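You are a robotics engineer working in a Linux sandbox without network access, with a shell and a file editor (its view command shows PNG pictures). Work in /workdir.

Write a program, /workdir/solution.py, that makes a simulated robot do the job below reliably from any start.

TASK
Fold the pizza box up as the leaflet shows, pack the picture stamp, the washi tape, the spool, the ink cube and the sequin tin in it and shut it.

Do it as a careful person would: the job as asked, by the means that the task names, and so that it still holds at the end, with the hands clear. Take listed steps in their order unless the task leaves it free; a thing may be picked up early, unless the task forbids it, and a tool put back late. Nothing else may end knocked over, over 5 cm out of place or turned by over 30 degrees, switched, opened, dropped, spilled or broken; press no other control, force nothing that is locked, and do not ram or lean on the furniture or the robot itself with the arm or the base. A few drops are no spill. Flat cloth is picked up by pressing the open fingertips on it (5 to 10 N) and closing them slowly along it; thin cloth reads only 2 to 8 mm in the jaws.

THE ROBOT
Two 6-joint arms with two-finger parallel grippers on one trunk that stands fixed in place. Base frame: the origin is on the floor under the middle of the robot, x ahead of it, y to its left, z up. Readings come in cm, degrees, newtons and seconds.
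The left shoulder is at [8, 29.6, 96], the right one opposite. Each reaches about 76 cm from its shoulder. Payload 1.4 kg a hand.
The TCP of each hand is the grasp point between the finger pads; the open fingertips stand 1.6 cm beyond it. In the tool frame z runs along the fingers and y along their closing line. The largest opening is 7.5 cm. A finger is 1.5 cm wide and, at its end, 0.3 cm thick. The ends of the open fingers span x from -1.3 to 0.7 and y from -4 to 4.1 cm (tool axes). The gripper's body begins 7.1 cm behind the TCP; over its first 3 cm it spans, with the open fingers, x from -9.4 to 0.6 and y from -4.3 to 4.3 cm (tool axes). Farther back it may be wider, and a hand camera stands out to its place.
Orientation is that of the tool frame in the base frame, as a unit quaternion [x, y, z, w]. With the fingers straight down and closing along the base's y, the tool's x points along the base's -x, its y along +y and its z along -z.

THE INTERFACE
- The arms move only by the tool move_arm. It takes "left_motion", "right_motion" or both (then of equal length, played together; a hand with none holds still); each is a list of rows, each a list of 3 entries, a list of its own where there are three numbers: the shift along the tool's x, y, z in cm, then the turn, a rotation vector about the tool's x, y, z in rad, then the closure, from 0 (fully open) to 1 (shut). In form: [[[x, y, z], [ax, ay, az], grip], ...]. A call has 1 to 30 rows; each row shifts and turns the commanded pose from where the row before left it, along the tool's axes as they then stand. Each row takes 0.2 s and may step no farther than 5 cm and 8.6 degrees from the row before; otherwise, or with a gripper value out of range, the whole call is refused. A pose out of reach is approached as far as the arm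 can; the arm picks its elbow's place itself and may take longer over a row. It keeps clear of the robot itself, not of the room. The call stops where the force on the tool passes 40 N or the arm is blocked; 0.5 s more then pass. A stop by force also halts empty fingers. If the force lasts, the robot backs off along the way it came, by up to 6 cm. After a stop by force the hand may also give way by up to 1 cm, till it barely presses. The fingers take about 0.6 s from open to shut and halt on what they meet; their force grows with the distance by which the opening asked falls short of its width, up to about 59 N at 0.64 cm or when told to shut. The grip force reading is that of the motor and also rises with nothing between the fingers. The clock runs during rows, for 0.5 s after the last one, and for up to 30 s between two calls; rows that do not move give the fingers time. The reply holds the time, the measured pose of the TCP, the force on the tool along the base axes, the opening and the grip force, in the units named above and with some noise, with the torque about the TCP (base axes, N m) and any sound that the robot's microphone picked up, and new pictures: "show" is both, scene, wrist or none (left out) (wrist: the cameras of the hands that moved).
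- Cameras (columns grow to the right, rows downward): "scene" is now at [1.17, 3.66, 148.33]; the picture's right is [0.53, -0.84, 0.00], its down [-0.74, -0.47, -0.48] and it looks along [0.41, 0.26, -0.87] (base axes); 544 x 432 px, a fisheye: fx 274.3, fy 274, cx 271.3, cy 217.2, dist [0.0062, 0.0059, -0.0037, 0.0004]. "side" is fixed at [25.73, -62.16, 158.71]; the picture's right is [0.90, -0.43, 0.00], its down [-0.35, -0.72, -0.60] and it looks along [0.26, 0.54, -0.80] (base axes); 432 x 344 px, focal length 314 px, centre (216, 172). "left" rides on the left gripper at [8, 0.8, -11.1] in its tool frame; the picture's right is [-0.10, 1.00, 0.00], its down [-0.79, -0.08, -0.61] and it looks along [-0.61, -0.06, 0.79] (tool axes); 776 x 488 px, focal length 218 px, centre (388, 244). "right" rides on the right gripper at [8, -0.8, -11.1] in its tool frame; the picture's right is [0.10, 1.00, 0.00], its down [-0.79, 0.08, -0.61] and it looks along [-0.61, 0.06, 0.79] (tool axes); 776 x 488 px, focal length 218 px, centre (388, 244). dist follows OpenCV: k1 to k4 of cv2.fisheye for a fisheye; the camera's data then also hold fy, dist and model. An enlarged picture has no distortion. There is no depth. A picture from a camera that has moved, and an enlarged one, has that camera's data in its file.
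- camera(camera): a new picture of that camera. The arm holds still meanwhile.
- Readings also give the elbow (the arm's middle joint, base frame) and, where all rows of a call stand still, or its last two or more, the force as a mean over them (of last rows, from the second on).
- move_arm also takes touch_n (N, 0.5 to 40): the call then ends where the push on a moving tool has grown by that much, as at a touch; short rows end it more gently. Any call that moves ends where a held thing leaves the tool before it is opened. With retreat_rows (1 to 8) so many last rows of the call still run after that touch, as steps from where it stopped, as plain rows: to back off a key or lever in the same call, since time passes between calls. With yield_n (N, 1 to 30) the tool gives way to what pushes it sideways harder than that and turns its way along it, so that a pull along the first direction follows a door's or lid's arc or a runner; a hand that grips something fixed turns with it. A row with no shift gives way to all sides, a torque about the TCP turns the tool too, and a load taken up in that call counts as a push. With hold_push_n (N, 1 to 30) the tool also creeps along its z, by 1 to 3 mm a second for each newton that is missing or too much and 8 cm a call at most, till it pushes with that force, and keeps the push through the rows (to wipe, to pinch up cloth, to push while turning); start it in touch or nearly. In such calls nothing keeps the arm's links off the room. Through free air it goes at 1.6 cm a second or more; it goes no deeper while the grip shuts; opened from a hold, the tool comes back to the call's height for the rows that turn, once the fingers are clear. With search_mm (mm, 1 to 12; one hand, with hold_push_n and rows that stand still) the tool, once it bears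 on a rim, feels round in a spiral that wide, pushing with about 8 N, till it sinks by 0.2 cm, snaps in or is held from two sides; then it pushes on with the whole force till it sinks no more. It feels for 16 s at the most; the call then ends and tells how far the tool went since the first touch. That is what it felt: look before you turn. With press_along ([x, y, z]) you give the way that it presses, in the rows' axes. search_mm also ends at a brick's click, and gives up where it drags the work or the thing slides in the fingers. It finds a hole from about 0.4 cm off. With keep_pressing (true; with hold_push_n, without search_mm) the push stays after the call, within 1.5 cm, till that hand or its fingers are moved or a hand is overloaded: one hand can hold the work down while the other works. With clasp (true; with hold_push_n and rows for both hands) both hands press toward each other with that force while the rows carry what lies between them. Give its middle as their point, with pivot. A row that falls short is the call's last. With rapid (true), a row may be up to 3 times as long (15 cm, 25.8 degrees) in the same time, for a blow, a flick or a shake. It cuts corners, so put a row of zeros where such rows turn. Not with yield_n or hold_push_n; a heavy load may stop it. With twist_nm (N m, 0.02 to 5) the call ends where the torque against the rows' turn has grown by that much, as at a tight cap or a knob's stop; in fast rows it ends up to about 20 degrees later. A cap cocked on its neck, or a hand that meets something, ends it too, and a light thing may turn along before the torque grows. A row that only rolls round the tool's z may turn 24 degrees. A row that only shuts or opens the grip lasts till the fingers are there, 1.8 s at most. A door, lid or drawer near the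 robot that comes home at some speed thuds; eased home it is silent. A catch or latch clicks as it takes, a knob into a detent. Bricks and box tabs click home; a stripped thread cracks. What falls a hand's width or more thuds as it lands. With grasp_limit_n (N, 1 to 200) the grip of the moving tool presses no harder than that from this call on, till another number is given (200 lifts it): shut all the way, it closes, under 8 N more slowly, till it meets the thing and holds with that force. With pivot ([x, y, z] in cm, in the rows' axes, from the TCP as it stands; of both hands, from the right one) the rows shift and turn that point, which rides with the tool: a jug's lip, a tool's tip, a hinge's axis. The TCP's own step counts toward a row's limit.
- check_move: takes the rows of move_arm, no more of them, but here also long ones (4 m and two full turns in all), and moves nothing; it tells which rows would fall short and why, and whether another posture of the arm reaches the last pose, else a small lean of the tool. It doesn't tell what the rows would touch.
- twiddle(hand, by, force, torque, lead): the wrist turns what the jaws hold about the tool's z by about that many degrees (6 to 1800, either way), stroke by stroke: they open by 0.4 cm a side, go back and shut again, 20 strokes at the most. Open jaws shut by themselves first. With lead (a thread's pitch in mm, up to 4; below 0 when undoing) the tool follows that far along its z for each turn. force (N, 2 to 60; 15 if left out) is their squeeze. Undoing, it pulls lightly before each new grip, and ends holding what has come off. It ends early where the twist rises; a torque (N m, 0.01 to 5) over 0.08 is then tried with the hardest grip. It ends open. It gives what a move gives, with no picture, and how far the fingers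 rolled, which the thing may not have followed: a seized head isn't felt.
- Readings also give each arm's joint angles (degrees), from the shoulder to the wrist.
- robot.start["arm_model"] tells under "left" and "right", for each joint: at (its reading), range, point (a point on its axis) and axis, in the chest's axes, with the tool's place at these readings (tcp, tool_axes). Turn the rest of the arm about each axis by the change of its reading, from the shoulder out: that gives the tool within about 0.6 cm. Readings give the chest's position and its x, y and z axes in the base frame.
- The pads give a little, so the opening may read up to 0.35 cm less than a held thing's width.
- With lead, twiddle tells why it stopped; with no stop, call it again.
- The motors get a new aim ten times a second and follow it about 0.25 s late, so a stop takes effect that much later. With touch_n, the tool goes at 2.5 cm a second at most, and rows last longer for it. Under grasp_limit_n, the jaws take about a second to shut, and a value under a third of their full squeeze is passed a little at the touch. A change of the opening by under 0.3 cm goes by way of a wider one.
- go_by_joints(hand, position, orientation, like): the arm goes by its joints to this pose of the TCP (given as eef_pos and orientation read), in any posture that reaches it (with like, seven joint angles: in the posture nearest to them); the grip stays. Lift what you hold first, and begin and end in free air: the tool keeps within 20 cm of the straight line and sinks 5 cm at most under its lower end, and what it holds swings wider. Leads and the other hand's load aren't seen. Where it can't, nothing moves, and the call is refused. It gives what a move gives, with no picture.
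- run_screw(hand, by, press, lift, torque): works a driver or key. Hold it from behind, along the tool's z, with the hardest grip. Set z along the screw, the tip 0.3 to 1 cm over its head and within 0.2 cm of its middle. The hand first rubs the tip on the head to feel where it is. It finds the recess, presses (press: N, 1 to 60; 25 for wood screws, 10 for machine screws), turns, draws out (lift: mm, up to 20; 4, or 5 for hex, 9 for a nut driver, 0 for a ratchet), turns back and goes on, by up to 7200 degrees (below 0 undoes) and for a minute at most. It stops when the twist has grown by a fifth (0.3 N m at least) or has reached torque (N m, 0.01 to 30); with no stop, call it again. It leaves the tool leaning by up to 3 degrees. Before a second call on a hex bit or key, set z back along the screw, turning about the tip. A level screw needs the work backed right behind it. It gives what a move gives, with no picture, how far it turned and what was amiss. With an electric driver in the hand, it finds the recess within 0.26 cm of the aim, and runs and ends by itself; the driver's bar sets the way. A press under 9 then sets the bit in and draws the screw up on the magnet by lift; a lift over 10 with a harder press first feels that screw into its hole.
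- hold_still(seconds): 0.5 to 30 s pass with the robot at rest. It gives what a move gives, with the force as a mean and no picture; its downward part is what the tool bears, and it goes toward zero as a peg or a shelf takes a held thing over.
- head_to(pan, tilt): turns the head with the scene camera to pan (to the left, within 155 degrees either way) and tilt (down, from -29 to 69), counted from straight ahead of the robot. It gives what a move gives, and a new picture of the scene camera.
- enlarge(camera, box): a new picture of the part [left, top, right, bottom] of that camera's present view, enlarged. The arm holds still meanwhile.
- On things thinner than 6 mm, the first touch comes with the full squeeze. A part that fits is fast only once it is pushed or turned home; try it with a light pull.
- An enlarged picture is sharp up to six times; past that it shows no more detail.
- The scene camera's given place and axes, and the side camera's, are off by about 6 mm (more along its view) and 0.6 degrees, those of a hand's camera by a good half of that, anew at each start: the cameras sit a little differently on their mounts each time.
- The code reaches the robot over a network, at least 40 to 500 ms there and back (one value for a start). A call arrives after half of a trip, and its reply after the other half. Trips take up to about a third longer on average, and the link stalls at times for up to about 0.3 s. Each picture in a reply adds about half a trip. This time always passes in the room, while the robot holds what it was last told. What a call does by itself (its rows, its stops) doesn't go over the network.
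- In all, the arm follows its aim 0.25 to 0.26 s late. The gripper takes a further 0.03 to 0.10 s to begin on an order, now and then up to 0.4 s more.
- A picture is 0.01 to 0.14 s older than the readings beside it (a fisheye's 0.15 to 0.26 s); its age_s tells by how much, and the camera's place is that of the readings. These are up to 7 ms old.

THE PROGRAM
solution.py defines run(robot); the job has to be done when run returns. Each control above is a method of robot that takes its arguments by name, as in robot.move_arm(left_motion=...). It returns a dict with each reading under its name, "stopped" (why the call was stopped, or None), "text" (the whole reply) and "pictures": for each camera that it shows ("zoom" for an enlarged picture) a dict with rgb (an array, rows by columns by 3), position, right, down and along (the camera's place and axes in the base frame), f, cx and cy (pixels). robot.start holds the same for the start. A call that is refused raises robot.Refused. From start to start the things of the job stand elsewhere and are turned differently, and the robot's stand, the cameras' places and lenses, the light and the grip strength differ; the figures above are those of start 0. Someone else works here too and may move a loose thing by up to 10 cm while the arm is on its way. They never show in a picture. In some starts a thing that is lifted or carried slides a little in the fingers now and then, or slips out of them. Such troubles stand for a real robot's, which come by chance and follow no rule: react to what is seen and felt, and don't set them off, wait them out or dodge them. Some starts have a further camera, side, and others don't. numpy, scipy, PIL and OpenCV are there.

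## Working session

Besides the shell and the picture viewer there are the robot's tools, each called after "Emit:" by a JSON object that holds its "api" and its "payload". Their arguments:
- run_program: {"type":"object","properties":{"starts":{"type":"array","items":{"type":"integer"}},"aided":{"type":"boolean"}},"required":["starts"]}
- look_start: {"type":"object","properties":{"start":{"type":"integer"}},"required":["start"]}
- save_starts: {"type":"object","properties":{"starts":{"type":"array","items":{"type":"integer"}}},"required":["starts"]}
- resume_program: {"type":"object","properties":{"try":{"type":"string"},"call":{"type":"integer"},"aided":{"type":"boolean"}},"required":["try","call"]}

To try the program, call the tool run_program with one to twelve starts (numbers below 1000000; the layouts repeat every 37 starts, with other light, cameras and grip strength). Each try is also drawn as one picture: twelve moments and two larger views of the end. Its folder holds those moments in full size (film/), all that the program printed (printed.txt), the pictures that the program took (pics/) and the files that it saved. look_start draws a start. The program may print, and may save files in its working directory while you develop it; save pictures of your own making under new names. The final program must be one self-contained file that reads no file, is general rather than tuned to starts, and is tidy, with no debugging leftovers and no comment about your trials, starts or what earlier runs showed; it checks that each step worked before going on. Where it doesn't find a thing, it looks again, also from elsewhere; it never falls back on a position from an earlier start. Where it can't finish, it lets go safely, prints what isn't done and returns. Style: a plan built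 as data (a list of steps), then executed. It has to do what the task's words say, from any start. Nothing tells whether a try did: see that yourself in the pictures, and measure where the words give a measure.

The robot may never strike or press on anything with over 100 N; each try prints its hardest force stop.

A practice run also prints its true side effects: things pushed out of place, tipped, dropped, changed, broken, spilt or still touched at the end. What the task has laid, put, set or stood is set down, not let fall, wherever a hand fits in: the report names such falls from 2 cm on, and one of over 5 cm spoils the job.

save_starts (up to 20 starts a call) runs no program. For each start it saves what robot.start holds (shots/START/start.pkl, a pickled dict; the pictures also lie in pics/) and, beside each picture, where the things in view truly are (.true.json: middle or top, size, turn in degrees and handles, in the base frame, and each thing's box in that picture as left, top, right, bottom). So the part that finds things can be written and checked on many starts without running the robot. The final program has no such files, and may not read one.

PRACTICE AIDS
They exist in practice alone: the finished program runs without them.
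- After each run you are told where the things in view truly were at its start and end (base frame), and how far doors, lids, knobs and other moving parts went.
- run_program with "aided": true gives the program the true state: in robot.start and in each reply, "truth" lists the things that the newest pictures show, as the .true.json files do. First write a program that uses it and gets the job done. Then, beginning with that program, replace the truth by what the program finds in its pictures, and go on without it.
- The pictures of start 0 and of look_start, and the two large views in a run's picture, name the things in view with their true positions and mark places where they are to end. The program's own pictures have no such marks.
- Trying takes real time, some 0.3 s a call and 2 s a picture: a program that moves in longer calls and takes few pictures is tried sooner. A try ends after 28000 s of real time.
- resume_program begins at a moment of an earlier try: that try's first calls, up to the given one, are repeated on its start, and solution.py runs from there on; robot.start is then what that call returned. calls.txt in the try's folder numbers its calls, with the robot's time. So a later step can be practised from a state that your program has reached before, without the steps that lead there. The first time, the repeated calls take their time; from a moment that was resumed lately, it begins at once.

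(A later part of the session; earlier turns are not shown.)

```bash
cd /workdir && cat e.py && wc -l src/*.py && cat src/d_arm.py
```

```text
def main(robot):
    job=Job(robot);job.survey();n=len(DATA)
    T={t['name']:t for t in robot.start['truth']}['pizza box']
    print('R box err',(place_of(job.box)-(*T['centre'][:2],T['yaw'])).round(1),[a.offsets.round(1) for a in job.body.arms],n,job.body.reply['clock'])
    for arm in job.body.arms[::-1]:
        job.park(job.other(arm))
        for x,y,aside in((0,0,80),(0,-10,-80),(0,20,30),(5,5,-30)):
            job.go(arm,arm.pointing(job.box.point(x,y),aside));job.look(arm)
    for t in make_plan()[7][1]:
        t.prepare(job);foot=job.goods[t.name][0];turn=t.pick_turn(arm,(90,26))
        if turn: job.go(arm,t.grip(foot,*turn,WIDEST,7));t.spot(job.picture(arm),foot,14)
    84 src/a_geom.py
   130 src/b_model.py
   178 src/c_fit.py
   286 src/d_arm.py
   296 src/e_reach.py
   487 src/f_fold.py
   128 src/g_find.py
   178 src/g_pack.py
   209 src/h_lid.py
   288 src/w_main.py
    23 src/x_dbg.py
  2287 total
# The arms. A pose is that of the point midway between the fingertips.

TIP = vec(0, 0, 1.6)
CAMERA = vec(8.5, 0, -13)
HEEL = vec(-9.4, 0, -12)
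WIDEST = 7.5
JOINTS = [0, 1, 3, 4, 5, 6]
STIFFNESS = vec(250, 280, 300, 20, 17, 12)  # N m per radian
SCATTER = vec(0.15, 0.15, 0.15, 0.4, 0.4, 0.4)  # of the hand's error about what the offsets of its joints explain


class Trouble(Exception):
    """A step could not be done."""


class Blocked(Trouble):
    """An arm could not get to its place."""


class Stopped(Exception):
    """A move was stopped, and the attempt has to be broken off."""


def hand_turn(yaw, lean=0.0, lean_to=0.0):
    """Fingers down and the hand's back facing yaw, then leant so that the tips lead toward lean_to."""
    return spin(np.cross(toward(lean_to), Z) * lean) @ spin(Z * yaw) @ DOWN


class Arm:
    """One arm: its kinematics, its last command, and how far it truly lies from its readings."""

    def __init__(self, name, start):
        model = start["arm_model"][name]
        self.name = name
        self.zero, self.range, self.axes = (np.array(model[k])[JOINTS] for k in ("at", "range", "axis"))
        self.pivots = np.array(model["point"])[JOINTS] + start["chest position"]
        self.zero_turn = Rotation.from_matrix(np.array(model["tool_axes"]).T).as_matrix()
        self.zero_tip = np.array(model["tcp"]) + start["chest position"] + self.zero_turn @ TIP
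        wrist = self.pivots[5] + self.axes[5] * ((self.pivots[4] - self.pivots[5]) @ self.axes[5])
        self.wrist = (wrist - self.zero_tip) @ self.zero_turn
        self.links = np.diff(np.vstack([self.pivots[:4], wrist]) @ (toward(self.bearing(wrist)) + 1j * Z))
        self.zero_posture = self.posture(self.zero_tip, self.zero_turn)
        self.signs = np.sign(wrap(self.posture(*self.forward(self.zero + 1)[:2]) - self.zero_posture))
        self.offsets, self.error, self.mount = np.zeros(6), np.zeros(6), None
        self.read(start)
        self.command = (self.tip, self.turn, self.width)

    def read(self, reply):
        self.turn = Rotation.from_quat(reply[self.name + "_orientation"]).as_matrix()
        self.tip = reply[self.name + "_eef_pos"] + self.turn @ TIP
        self.width = reply[self.name + "_width"]
        self.squeeze = reply[self.name + "_grasp_force"]
        self.force = np.array(reply[self.name + "_contact_force"])
        self.joints = np.array(reply[self.name + "_joint angles"])[JOINTS]

    def leverage(self, tip, turn):
        """How far one degree at each joint shifts and turns the hand at a pose."""
        joints = self.solve(tip, turn)[0]
        _, _, pivots, axes = self.forward(self.joints if np.isnan(joints).any() else joints)
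        return np.c_[np.radians(np.cross(axes, tip - pivots)), axes]

    def error_at(self, tip, turn):
        """The shift and turn from the reading to a true pose: by the joints' offsets, and what the last look added."""
        return self.offsets @ self.leverage(tip, turn) + self.error

    def true(self, tip, turn):
        pose = tip, turn
        for _ in range(3):
            error = self.error_at(*pose)
            pose = tip + error[:3], spin(error[3:]) @ turn
        return pose

    def as_read(self, tip, turn):
        error = self.error_at(tip, turn)
        return tip - error[:3], spin(-error[3:]) @ turn

    def pose(self):
        return self.true(self.tip, self.turn)

    def bearing(self, point):
        return heading(point - self.pivots[0])

    def forward(self, joints):
        turn, shift, pivots, axes = np.eye(3), np.zeros(3), [], []
        for pivot, axis, change in zip(self.pivots, self.axes, joints - self.zero):
            pivots.append(turn @ pivot + shift)
            axes.append(turn @ axis)
            step = spin(axes[-1] * change)
            turn, shift = step @ turn, step @ (shift - pivots[-1]) + pivots[-1]
        return turn @ self.zero_tip + shift, turn @ self.zero_turn, np.array(pivots), np.array(axes)

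    def posture(self, tip, turn):
        """The six angles that the links make at given poses; nan where these are out of reach."""
        wrist = tip + turn @ self.wrist - self.pivots[0]
        out = unit(wrist * (1, 1, 0))
        across, fingers = np.cross(Z, out), turn[..., 2]
        hand = np.angle((fingers * out).sum(-1) + 1j * fingers[..., 2])
        shoulder, upper, fore, last = self.links
        span = (wrist * out).sum(-1) + 1j * wrist[..., 2] - shoulder - abs(last) * np.exp(1j * hand)
        bend = (abs(span) ** 2 - abs(upper) ** 2 - abs(fore) ** 2) / (2 * abs(upper * fore))
        elbow = -np.arccos(np.where(abs(bend) < 1, bend, np.nan))
        rise = np.angle(span / (abs(upper) + abs(fore) * np.exp(1j * np.nan_to_num(elbow))))
        axle = np.cross(fingers, across)
        roll = np.arctan2((axle * turn[..., 1]).sum(-1), (axle * turn[..., 0]).sum(-1))
        return np.degrees(np.stack([np.arctan2(out[..., 1], out[..., 0]), rise, elbow, hand - rise - elbow,
                                    np.arcsin((fingers * across).sum(-1).clip(-1, 1)), roll], -1))

    def solve(self, tip, turn):
        """The joints' readings for true poses, and their least distance from a limit (below 0: out of reach)."""
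        middle = self.range.mean(1)
        bent = self.signs * (self.posture(tip, turn) - self.zero_posture)
        joints = middle + wrap(self.zero + bent - self.offsets - middle)
        margin = (self.range[:, 1] - middle - abs(joints - middle) - (0, 0, 27, 0, 0, 0)).min(-1)
        from_trunk = np.min([(tip + turn @ part)[..., 0] - x for part, x in ((self.wrist, 23), (CAMERA, 19), (HEEL, 21.5))], 0)
        return joints, np.nan_to_num(np.minimum(margin, 8 * from_trunk), nan=-60.0)

    def margin(self, pose):
        return self.solve(*pose[:2])[1]

    def forearm(self, tip, turn):
        """Three points along the forearm at given poses."""
        bearing, rise, elbow = np.exp(1j * np.radians(np.moveaxis(self.posture(tip, turn), -1, 0)[:3, ..., None]))
        shoulder, upper, fore, _ = self.links
        side = shoulder + rise * (abs(upper) + abs(fore) * elbow * vec(0.33, 0.66, 1))
        return self.pivots[0] + np.stack([side.real * bearing.real, side.real * bearing.imag, side.imag], -1)

    def raised(self, pose, height):
        """The pose lifted to at least this height, leant outward as far as the wrist needs for that."""
        tip = pose[0] + Z * max(0, height - pose[0][2])
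        turns = [spin(np.cross(toward(self.bearing(tip)), Z) * lean) @ pose[1] for lean in range(0, 50, 7)]
        return tip, next((turn for turn in turns if self.margin((tip, turn)) > 1), pose[1]), pose[2]

    def pointing(self, point, aside=0.0):
        """A pose from which the hand's camera has a clear view of a point on the table."""
        bearing = self.bearing(point)
        turns = [hand_turn(bearing + aside, lean, bearing) for lean in range(0, 61, 10)]
        poses = [(point - distance * turn[:, 2] + 4 * Z, turn, WIDEST) for distance in range(8, 45, 6) for turn in turns]
        return max(poses, key=lambda pose: min(4, self.margin(pose)))

    def pressing(self, pose, force, point=None):
        """The pose to command so that the soft arm rests at the given one, pushing at a point."""
        tip, turn, width = pose
        leverage = self.leverage(tip, turn)
        moment = np.cross(np.zeros(3) if point is None else point - tip, force)
        give = np.degrees(leverage @ np.r_[np.degrees(force), moment] / 100 / STIFFNESS) @ leverage
        return tip + give[:3], spin(give[3:]) @ turn, width

    def view(self, pic):
        return dict(pic, position=pic["position"] + self.turn @ self.mount)


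def find_mount(arm, pics):
    """How far the hand's camera sits from its given place, from where the open fingertips stay dark in all pictures."""
    pic = pics[-1]
    grey = np.max([cv2.GaussianBlur(one["rgb"].max(2), (0, 0), 1.2) for one in pics], 0)
    scale = pic["f"] / 14.6
    corners = [arm.tip + arm.turn @ vec(0.55, y, -0.05) for y in (-3.92, 3.92)]
    rays = []
    for corner in corners:
        u, v = project(pic, corner)
        left, top = max(0, int(u - 1.2 * scale)), max(0, int(v - 1.2 * scale))
        patch = grey[top:int(v + 1.6 * scale), left:int(u + 1.2 * scale)]
        dark = patch < (np.percentile(patch, 3) + np.percentile(patch, 65)) / 2
        _, labels, stats, _ = cv2.connectedComponentsWithStats(
            cv2.morphologyEx(dark.astype(np.uint8), cv2.MORPH_OPEN, np.ones((5, 5))))
        if len(stats) < 2:
            return None
        rows, columns = np.nonzero(labels == 1 + stats[1:, 4].argmax())
        rays.append(ray(pic, left + columns[rows < rows.min() + 0.08 * scale].mean(), top + rows.min() - 1))
    depths = np.linalg.lstsq(np.c_[-rays[0], rays[1]], corners[1] - corners[0], rcond=None)[0]
    eyes = [corner - depth * r for corner, depth, r in zip(corners, depths, rays)]
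    mount = arm.turn.T @ (np.mean(eyes, 0) - pic["position"])
    return mount if np.linalg.norm(eyes[0] - eyes[1]) < 0.2 and np.linalg.norm(mount) < 1.5 else None


def calibrate(arms, sightings, rough):
    """Sets the offsets of all joints from looks at the blank, and tells its true place.

    A sighting holds the arm, its true pose and its error as found, and the place found with them.
    """
    rows, values = np.zeros((len(sightings), 15, 6)), np.zeros((len(sightings), 6))
    for row, value, (arm, (tip, turn), error, place) in zip(rows, values, sightings):
        along = np.array([(*X, 0, 0, 0), (*Y, 0, 0, 0), (*np.radians(np.cross(Z, tip - place)), *Z)])
        first = 6 * arms.index(arm)
        row[first:first + 6], row[12:] = arm.leverage(tip, turn) / SCATTER, -along / SCATTER
        value[:] = (error - wrap(place - rough) @ along) / SCATTER
    trust = np.ones(len(sightings))
    for _ in range(4):
        found = np.linalg.solve(np.einsum("k,kia,kja->ij", trust, rows, rows) + np.eye(15) / 1.5 ** 2,
                                np.einsum("k,kia,ka->i", trust, rows, values))
        trust = 1 / (1 + ((values - found @ rows) ** 2).sum(1) / 20)
    for arm, offsets in zip(arms, found[:12].reshape(2, 6)):
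        arm.offsets, arm.error = offsets, np.zeros(6)
    return rough + found[12:]


class Body:
    """The robot's moves, in true poses."""

    def __init__(self, robot):
        self.robot = robot
        self.left, self.right = self.arms = [Arm(name, robot.start) for name in ("left", "right")]
        self.reply = robot.start
        self.clicks = self.stops = 0

    def note(self, reply):
        self.reply = reply
        self.clicks += str(reply.get("heard")).count("click")
        for arm in self.arms:
            arm.read(reply)

    def move_both(self, paths, pace=3.0, swing=8.0, **options):
        """Moves arms through their lists of (tip, turn, opening), pace cm and swing degrees to a row."""
        rows, passed = {arm: [] for arm in paths}, {arm: [] for arm in paths}
        for poses in zip(*paths.values()):
            goals = {arm: (*arm.as_read(tip, turn), width) for arm, (tip, turn, width) in zip(paths, poses)}
            legs = {arm: (goal[0] - arm.command[0], unspin(arm.command[1].T @ goal[1])) for arm, goal in goals.items()}
            count = int(max(max(np.linalg.norm(s) / pace, np.linalg.norm(t) / swing) for s, t in legs.values())) + 1
            for arm, (shift, turning) in legs.items():
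                tip, turn, width = arm.command
                step = spin(turning / count)
                for opening in np.linspace(width, goals[arm][2], count + 1)[1:]:
                    rows[arm].append([(turn.T @ shift / count + TIP - step @ TIP).tolist(),
                                      np.radians(turning / count).tolist(),
                                      float(np.clip(1 - opening / WIDEST, 0, 1))])
                    tip, turn = tip + shift / count, turn @ step
                    passed[arm].append((*arm.true(tip, turn), opening))
                arm.command = goals[arm]
        for first in range(0, max(map(len, rows.values())), 30):
            self.note(self.robot.move_arm(
                **{arm.name + "_motion": rows[arm][first:first + 30] for arm in rows}, **options))
            if self.reply["stopped"] or "out of reach" in self.reply["text"]:
                for arm in rows:
                    arm.command = (arm.tip, arm.turn, arm.command[2])
                slipped = re.search(r"row (\d+).*held thing", self.reply["stopped"] or "")
                if slipped:
                    rest = {arm: poses[min(first + int(slipped[1]), len(poses) - 1):] for arm, poses in passed.items()}
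                    for arm in rows:
                        arm.command = (arm.tip, arm.turn, rest[arm][0][2])
                    return self.move_both(rest, **options)
                self.stops += 1
                if "other arm" in (self.reply["stopped"] or ""):
                    raise Blocked("the arms are in each other's way")
                return False
        return True

    def move(self, arm, *poses, **options):
        return self.move_both({arm: poses}, **options)

    def back_off(self, arm, width, height=5):
        """Opens the jaws where the hand has been stopped, and lifts it."""
        tip, turn = arm.pose()
        self.move(arm, *[(tip + 0.4 * Z, turn, width)] * 3, (tip + height * Z, turn, width), pace=1)

    def wait(self, seconds):
        self.note(self.robot.hold_still(seconds=seconds))

    def hold_down(self, arm, force):
        """Has an arm press straight down from where it is, and go on so until it is moved."""
        tip, turn, width = arm.command
        self.move(arm, *[(*arm.true(tip, turn), width)] * 10, hold_push_n=force, press_along=(-turn[2]).tolist(),
                  keep_pressing=True)
        arm.command = (arm.tip, arm.turn, width)

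    def bear_down(self, arm, poses, force):
        """Presses at one pose after the other, until the push is felt."""
        for pose in poses:
            if not self.move(arm, arm.pressing(pose, force), pace=0.4) or arm.force[2] > -0.9 * force[2]:
                break

    def travel(self, arm, pose, height=TABLE + 9):
        """Goes up to a safe height, over by the joints' own way, and down to the pose."""
        here = (*arm.true(*arm.command[:2]), arm.command[2])
        rise, drop = arm.raised(here, height), arm.raised(pose, height)
        (first, ok), (last, _) = (arm.solve(*end[:2]) for end in (rise, drop))
        first = first if ok > -5 else arm.joints
        way = []
        for share in np.linspace(0, 1, int(np.nan_to_num(np.abs(last - first).max()) / 24) + 2)[1:-1]:
            way.append(arm.raised((*arm.true(*arm.forward(first + share * (last - first))[:2]), pose[2]), height))
        arrived = self.move(arm, rise, *way, drop, pose, pace=4.5)
        if np.linalg.norm(arm.tip - arm.command[0]) > 0.6 or np.linalg.norm(unspin(arm.turn.T @ arm.command[1])) > 2:
            arm.command = (arm.tip, arm.turn, arm.command[2])
            arrived = self.move(arm, pose)
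        return arrived
```

```bash
cd /workdir && cat src/w_main.py && cat e0.py
```

```text
# The job.

FINGERTIPS = [300, 165, 476, 275]
PARKED = {name: (vec(32, 42 * s, 97), hand_turn(20 * s, 20, 20 * s), WIDEST) for name, s in (("left", 1), ("right", -1))}


class Job:
    """What is known of the table, the box and the goods, and the work on them."""

    def __init__(self, robot):
        self.robot, self.body = robot, Body(robot)
        self.box = self.room = self.resting = self.taken = None
        self.drift, self.doubt, self.spans = (2, 2, 4), (0.7, 0.7, 0.6, 3, 3, 2), {}
        self.parked = set()
        self.goods, self.packed = {}, {}

    def overview(self, pan=0):
        self.let_go()
        return self.robot.head_to(pan=pan, tilt=62)["pictures"]["scene"]

    def close_up(self, point):
        scene = self.overview()
        u, v = np.clip(project(scene, point), 85, np.array(scene["rgb"].shape[1::-1]) - 85).astype(int).tolist()
        return self.robot.enlarge(camera="scene", box=[u - 80, v - 80, u + 80, v + 80])["pictures"]["zoom"]

    def picture(self, arm):
        pic = arm.view(self.robot.camera(camera=arm.name)["pictures"][arm.name])
        return shifted(pic, arm.tip, arm.error_at(*arm.pose()))

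    def in_box(self, point):
        return abs(self.box.local(point)[:2]).max() < 8

    def ground(self, point):
        return TABLE + CARD if self.in_box(point) else BOARD_TOP if self.room.off_board(point) < 0.3 else TABLE

    def survey(self):
        """Finds the blank and the table's edges from above, and then lets each hand find its own errors."""
        found = next(filter(None, (find_layout(self.overview(pan)) for pan in (0, -20, 20))), None)
        if not found:
            raise Trouble("the flat box or the goods board is not to be seen")
        self.box, self.room = found
        rough, sightings = place_of(self.box), []
        for arm in sorted(self.body.arms, key=lambda arm: np.linalg.norm(arm.pivots[0] - self.box.point(0, 4))):
            self.park(self.other(arm))
            pics = []
            for aside in (20, 0, -20, 45, -45):
                self.go(arm, arm.pointing(self.box.point(0, 4), aside))
                pics.append(self.robot.enlarge(camera=arm.name, box=FINGERTIPS)["pictures"]["zoom"])
                arm.mount = find_mount(arm, pics) if len(pics) > 2 else None
                if arm.mount is not None:
                    break
            else:
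                raise Trouble(f"the {arm.name} camera does not show the fingertips")
            for pose in (None, *self.room.viewpoints(arm, self.box, 8)):
                if pose:
                    self.go(arm, pose)
                self.drift = (0.7, 0.7, 1.5) if pose else (2, 2, 4)
                if self.look(arm, views=[None]) if pose else self.look(arm):
                    sightings.append((arm, arm.pose(), arm.error_at(*arm.pose()), place_of(self.box)))
                    self.box = placed(self.box, calibrate(self.body.arms, sightings, rough))
        self.doubt = (0.2, 0.2, 0.2, 0.7, 0.7, 0.35)

    def expect(self, changes, shift=1.0, swivel=2.5):
        """Notes what a move should have done. The next look seeks each crease between its old and its new angle."""
        for name, angle in changes.items():
            low, high = self.spans.get(name, (self.box[name] - 20, self.box[name] + 25))
            self.spans[name] = (min(low, angle - 20), max(high, angle + 25))
        self.box = self.box.but(changes)
        self.drift = np.maximum(self.drift, (shift, shift, swivel))

    def glance(self, arm):
        """Fits the box to a new picture of a hand's camera: the box, the hand's error and how well they match."""
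        pic = arm.view(self.robot.camera(camera=arm.name)["pictures"][arm.name])
        loose = {**dict(zip(("x", "y", "yaw"), self.drift)), **{name: 15 if name in self.spans else 1.5 for name in CREASES}}
        error = arm.error_at(*arm.pose()) - 0.4 * arm.error
        fit = Fit(Sight(pic, self.box, self.room), self.box, arm.tip, error, self.doubt, loose)
        found = fit.solve(self.spans)
        if found[2].get("all", 0) < 0.65:
            fit.roam(5, 15)
            found = max(found, fit.solve(self.spans), key=lambda option: option[2].get("all", 0) + 0.05 * (option is found))
        return found

    def look(self, arm, views=(None, 0, 45, -45)):
        """Measures the box with a hand's camera; from farther off and from other sides if it does not show well."""
        back = None
        for aside in views:
            if aside is not None:
                back = back or (*arm.true(*arm.command[:2]), arm.command[2])
                self.park(self.other(arm))
                doubted = np.mean([MIDDLES[NAMES.index(name)] for name in self.spans or ["floor"]], 0)
                self.go(arm, (*arm.pointing(self.box.point(*0.7 * doubted[:2]), aside)[:2], back[2]))
            box, error, match = self.glance(arm)
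            if match.get("all", 0) > 0.55:
                break
            if len(views) == 1:
                return False
        else:
            raise Trouble("the box does not look as it should")
        self.box, arm.error = box, arm.error + error - arm.error_at(*arm.pose())
        self.drift = (0.2, 0.2, 0.4)
        self.spans = {name: span for name, span in self.spans.items() if match.get(name, 0) < 0.5}
        if back:
            self.go(arm, back)
        return True

    def in_room(self, pose):
        """Where a pose given for a box at the origin lies now."""
        spins, tips = spread(place_of(self.box)[None], pose[0][None])
        return tips[0, 0], spins[0] @ pose[1], pose[2]

    def other(self, arm):
        return self.body.arms[arm is self.body.left]

    def go(self, arm, pose):
        """Brings an arm to a pose, over everything that stands on the table."""
        self.unsteady(arm)
        self.parked.discard(arm)
        height = max(TABLE + 7, self.box.carry(MARK_AT, MARK_PANEL)[:, 2].max() + 2 if self.box else 0)
        tip, turn = arm.pose()
        if np.linalg.norm((pose[0] - tip)[:2]) < 4 and np.linalg.norm(unspin(turn.T @ pose[1])) < 8:
            height = pose[0][2]
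        if not (self.body.travel(arm, pose, height) or self.body.travel(arm, pose, height)):
            raise Blocked(f"the {arm.name} arm could not get to its place")

    def park(self, arm):
        if arm not in self.parked:
            self.go(arm, PARKED[arm.name])
            self.parked.add(arm)

    def steady(self, arm, rest):
        """Has an arm press the box to the table, or keep out of the way if there is no rest for it."""
        if rest is None:
            self.park(arm)
        elif not self.resting or self.resting[:2] != (arm, rest.key):
            worker = self.other(arm)
            if hand_gap([self.in_room(pose) for pose in rest.poses], (worker.tip, worker.turn, 0)) < 8:
                self.park(worker)
            self.go(arm, self.in_room(rest.poses[0]))
            self.look(arm)
            tip, turn, width = self.in_room(rest.poses[1])
            if rest.key[0] == "press":
                self.body.move(arm, (tip + 0.7 * Z, turn, width), (tip + 0.15 * Z, turn, width),
                               *(arm.pressing((tip, turn, width), -force * Z) for force in (5, 10)), pace=1.5)
                self.body.hold_down(arm, 12)
            else:
                self.body.move(arm, self.in_room(rest.poses[0]), (tip, turn, width), *[(tip, turn, 0)] * 4, pace=1.5,
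                               grasp_limit_n=200)
            self.resting = (arm, rest.key, (tip, turn, width))

    def unsteady(self, arm, height=4.3):
        """Takes an arm off the box, if it steadies it."""
        if self.resting and self.resting[0] is arm:
            _, key, (tip, turn, width) = self.resting
            self.resting = None
            if key[0] == "press":
                self.body.move(arm, (tip + 0.7 * Z, turn, width), pace=1)
            else:
                self.body.move(arm, *[(tip, turn, width)] * 3, (tip + height * Z, turn, width), pace=1)

    def let_go(self):
        for arm in self.body.arms:
            self.park(arm)

    def shift_box(self, arm, way, goal):
        self.park(self.other(arm))
        self.go(arm, self.in_room(way.poses[0]))
        self.look(arm)
        move, start = self.body.move, place_of(self.box)
        over, on = map(self.in_room, way.poses)
        if way.key[0] == "press":
            step = (goal - start) * (1, 1, 0)
            goal = start + step
            pushed = [arm.pressing((on[0] + share * (step + 1.6 * unit(step)), *on[1:]), -Z * 11)
                      for share in (0, 0, 0.25, 0.5, 0.75, 1, 1)]
            move(arm, over, (on[0] + 0.5 * Z, *on[1:]))
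            move(arm, *pushed, (on[0] + step + 0.5 * Z, *on[1:]), pace=1.0)
            self.box = placed(self.box, goal)
        else:
            move(arm, over, on, (*on[:2], 0), grasp_limit_n=200)
            path = []
            for share in np.linspace(0, 1, 7):
                self.box = placed(self.box, start + share * wrap(goal - start))
                path.append((*self.in_room(way.poses[1])[:2], 0))
            move(arm, *path, pace=1.5, swing=5)
            move(arm, *[self.in_room(way.poses[1])] * 2)
        move(arm, self.in_room(way.poses[0]))
        self.expect({}, 1.5, 4)

    def ready(self, tasks, later):
        """One of the tasks with an arm, a way and a rest for it.

        The box is moved first if none can be reached, or if it has crept too near the table's edge.
        Where no place suits, the arms may go a little nearer to their limits.
        """
        arms, room = self.body.arms, self.room
        for moves_left in range(5, -1, -1):
            origin, here = placed(self.box, (0, 0, 0)), place_of(self.box)
            wanted, needed = [task.ways(origin) for task in tasks], tasks[0].next_ways(origin)
            choices = ((task, room.choose(arms, ways, here, self.resting)) for task, ways in zip(tasks, wanted))
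            choice = next(((task, *choice) for task, choice in choices if choice), None)
            if choice and room.footing(here[None])[0] > 4.5 and (not needed or room.choose(arms, needed, here)):
                return choice
            coming = [task.ways(origin) for task in later]
            found = moves_left and (room.better_place(arms, self.box, wanted, needed, coming)
                                    or needed and not choice and room.better_place(arms, self.box, wanted, None, coming))
            if found:
                self.shift_box(*found)
            elif choice:
                return choice
            elif room.slack > 6:
                break
            room.slack += 4 * (not found or moves_left == 2)
        raise Trouble(f"the {tasks[0].name} cannot be reached")

    def work(self, tasks, later):
        """Does the tasks of one step in whichever order suits. A way that turns out to be blocked is given up."""
        tasks, blocks = list(tasks), 0
        while tasks:
            try:
                task, arm, way, rest = self.ready(tasks, later)
                others = [other for other in tasks if other is not task]
                self.finish(task, arm, way, rest, others or later)
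                tasks, self.room.barred, self.room.slack = others, set(), 0
            except Blocked:
                blocks += 1
                if blocks > 10:
                    raise
                self.room.barred.add(self.taken)
                self.let_go()
                self.expect({})

    def take(self, task, arm, way, rest):
        self.taken = arm, way.key, rest and rest.key
        task.approach(self, arm, way, rest)

    def finish(self, task, arm, way, rest, later):
        """Attempts a task until it is seen to be done."""
        self.take(task, arm, way, rest)
        for _ in range(task.attempts):
            if task.done(self):
                return
            _, arm, way, rest = self.ready([task], later)
            if (arm, way.key, rest and rest.key) != self.taken or self.far_from(arm, way) or rest and not self.resting:
                self.take(task, arm, way, rest)
            stops = self.body.stops
            task.attempt(self, arm, way.key)
            if self.body.stops > stops:
                self.unsteady(self.other(arm))
            task.check(self, arm, way)
        if not task.done(self):
            raise Trouble(f"the {task.name} did not come right in {task.attempts} attempts")

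    def far_from(self, arm, way):
        return np.linalg.norm(self.in_room(way.poses[0])[0] - arm.tip) > 4


def make_plan():
    """The steps in the leaflet's order: what each is called, and its tasks."""
    return [
        ("stand the sides up", [Fold(f"{hand} side", 5.13, 62, 140) for hand in ("right", "left")]),
        ("crease the sides", [PressSide(f"{hand} side") for hand in ("right", "left")]),
        ("turn the ears in", [TurnEar(f"{hand} {end} ear", *angles)
                              for end, *angles in (("back", 85, 163), ("front", 82, 157)) for hand in ("right", "left")]),
        ("raise the front wall", [RaiseFront()]),
        ("roll the inner wall into its slots", [RollIn()]),
        ("stand the wings up", [Fold(f"{hand} wing", 4.28, 87, 163, (-2, 0, 2)) for hand in ("right", "left")]),
        ("stand the flap up", [Fold("flap", 4.18, 51, 83, (-3, 0, 3), 3)]),
        ("pack the goods", [Pack(good) for good in GOODS]),
        ("raise the back wall", [LiftLid()]),
        ("shut the lid", [ShutLid()]),
        ("press the tabs home", [PressRidge()]),
    ]


def run(robot):
    job, plan = Job(robot), make_plan()
    finished = 0
    try:
        job.survey()
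        for task in (task for _, tasks in plan for task in tasks):
            task.prepare(job)
        for title, tasks in plan:
            job.work(tasks, [task for _, later in plan[finished + 1:finished + 2] for task in later])
            finished += 1
            print("done:", title)
    except (Trouble, robot.Refused) as trouble:
        print(f"stopped, as {trouble}; not done:", ", ".join(title for title, _ in plan[finished:]))
    job.let_go()
LOG=[];DATA=[];PICS=[];CALLS=[0];LAST={}
import builtins,traceback
def print(*a):
    with open('out.txt','a') as f: builtins.print(*a,file=f)
_note=Body.note
def note(s,r):
    _note(s,r);LOG.append(({k:v for k,v in r.items() if k!='pictures'},{a.name:a.command for a in s.arms}))
    if r['stopped'] or 'out of reach' in r['text']: print('  !!',len(LOG),str(r['stopped'])[:60],[l[:80] for l in r['text'].split('\n') if 'out of reach' in l])
    if r.get('heard'): print('  ))',len(LOG),str(r['heard'])[:60])
Body.note=note
def flush():
    pickle.dump(LOG,open('log.pkl','wb'));pickle.dump(DATA,open('data.pkl','wb'));pickle.dump(PICS,open('pics.pkl','wb'))
def jpg(pic): return dict(pic,rgb=cv2.imencode('.jpg',pic['rgb'],[1,97])[1])
def short(s): return s.replace('right ','R').replace('left ','L').replace('front e','fe').replace('back e','be')
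def known(T): return {TN.get(n,n):t['now'] for t in T if 'now' in t for n in [t['name'].replace('pizza box','').strip()]}
_glance=Job.glance
def glance(job,arm):
    d=dict(expected=dict(job.box),spans=dict(job.spans),drift=job.drift,tip=arm.tip,turn=arm.turn,before=arm.error_at(*arm.pose())-.4*arm.error,model=arm.error_at(*arm.pose())-arm.error,offsets={a.name:a.offsets for a in job.body.arms},arm=arm.name,call=len(LOG),width=arm.width,joints=arm.joints,room=dict(vars(job.room),barred=set()),
           mounts={a.name:a.mount for a in job.body.arms},both={a.name:a.error for a in job.body.arms},resting=job.resting and (job.resting[0].name,*job.resting[1:]),commands={a.name:a.command for a in job.body.arms},clicks=job.body.clicks,goods=dict(job.goods))
    out=box,e,m=_glance(job,arm);r=job.robot.last;T=r.get('truth',[]);K=known(T)
    DATA.append(dict(d,pic=jpg(arm.view(r['pictures'][arm.name])),box=dict(box),error=e,truth=T,match=m,n=CALLS[0]))
    ch=[k for k in box if abs(wrap(box[k]-LAST.get(k,0)))>(.9 if k in('x','y') else 3)]
    LAST.update({k:box[k] for k in ch})
    bad=[f'{k} {box[k]:.0f}!={K[k]:.0f}' for k in K if abs(box[k]-K[k])>6]
    if ch or bad or m.get('all',0)<.65: print(f" L{len(DATA)-1} c{CALLS[0]}/{len(LOG)} t{job.body.reply['clock']:.0f} {arm.name[0]} m{m.get('all',0):.1f}",short(' '.join([f'{k} {box[k]:.0f}' for k in ch]+bad)))
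    return out
Job.glance=glance
_sb=Job.shift_box
def sb(job,arm,way,goal):
    print('shift',arm.name,way.key,place_of(job.box).round(0),goal.round(0));_sb(job,arm,way,goal)
Job.shift_box=sb
class Counted:
    def __init__(s,r): s.r=r;s.start=r.start;s.Refused=r.Refused;patch(r)
    def __getattr__(s,n):
        def call(**k):
            CALLS[0]+=1;s.last=r=getattr(s.r,n)(**k)
            if n in('head_to','enlarge') or n=='camera' and KEEP[0]: PICS.append(dict(n=CALLS[0],call=n,args=k,truth=r.get('truth'),pic=jpg(list(r['pictures'].values())[0])))
            return r
        return call
KEEP=[0]
_spot=Pack.spot
def spot(s,pic,near,reach):
    f=_spot(s,pic,near,reach);T={t['name']:t for t in s.job.robot.last.get('truth',[])}
    PICS.append(dict(n=CALLS[0],call='spot',good=s.name,near=near,reach=reach,found=f,truth=T,pic=jpg(pic)))
    print(' spot',CALLS[0],s.name,f and f[0].round(1),f and s.name in T and (f[0]-T[s.name]['centre'])[:2].round(1));return f
Pack.spot=spot
def resumed(robot,d):
    job=Job(robot);job.box=Box(d['box']);job.room=Room(0,0,0);vars(job.room).update(d['room']);job.drift=(.3,.3,1);job.doubt=(.2,.2,.2,.7,.7,.35);job.body.clicks=d['clicks'];job.goods=d['goods']
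    for a in job.body.arms: a.mount=np.array(d['mounts'][a.name]);a.error=np.array(d['both'][a.name]);a.offsets=np.array(d['offsets'][a.name]);a.command=tuple(map(np.array,d['commands'][a.name]))
    if d['resting']: job.resting=(getattr(job.body,d['resting'][0]),d['resting'][1],tuple(map(np.array,d['resting'][2])))
    CALLS[0]=d['n'];return job
def steps(job,first,last=99):
    plan=make_plan()
    for t in plan[7][1]: t.job=job
    for i in range(first,min(last,len(plan))):
        job.work(plan[i][1],[t for _,l in plan[i+1:i+2] for t in l]);print('done',plan[i][0])
_run=run
def run(robot):
    try: main(Counted(robot))
    except Trouble as t: print('TROUBLE',t)
    except Exception: print(traceback.format_exc()[-900:])
    finally: flush()
```

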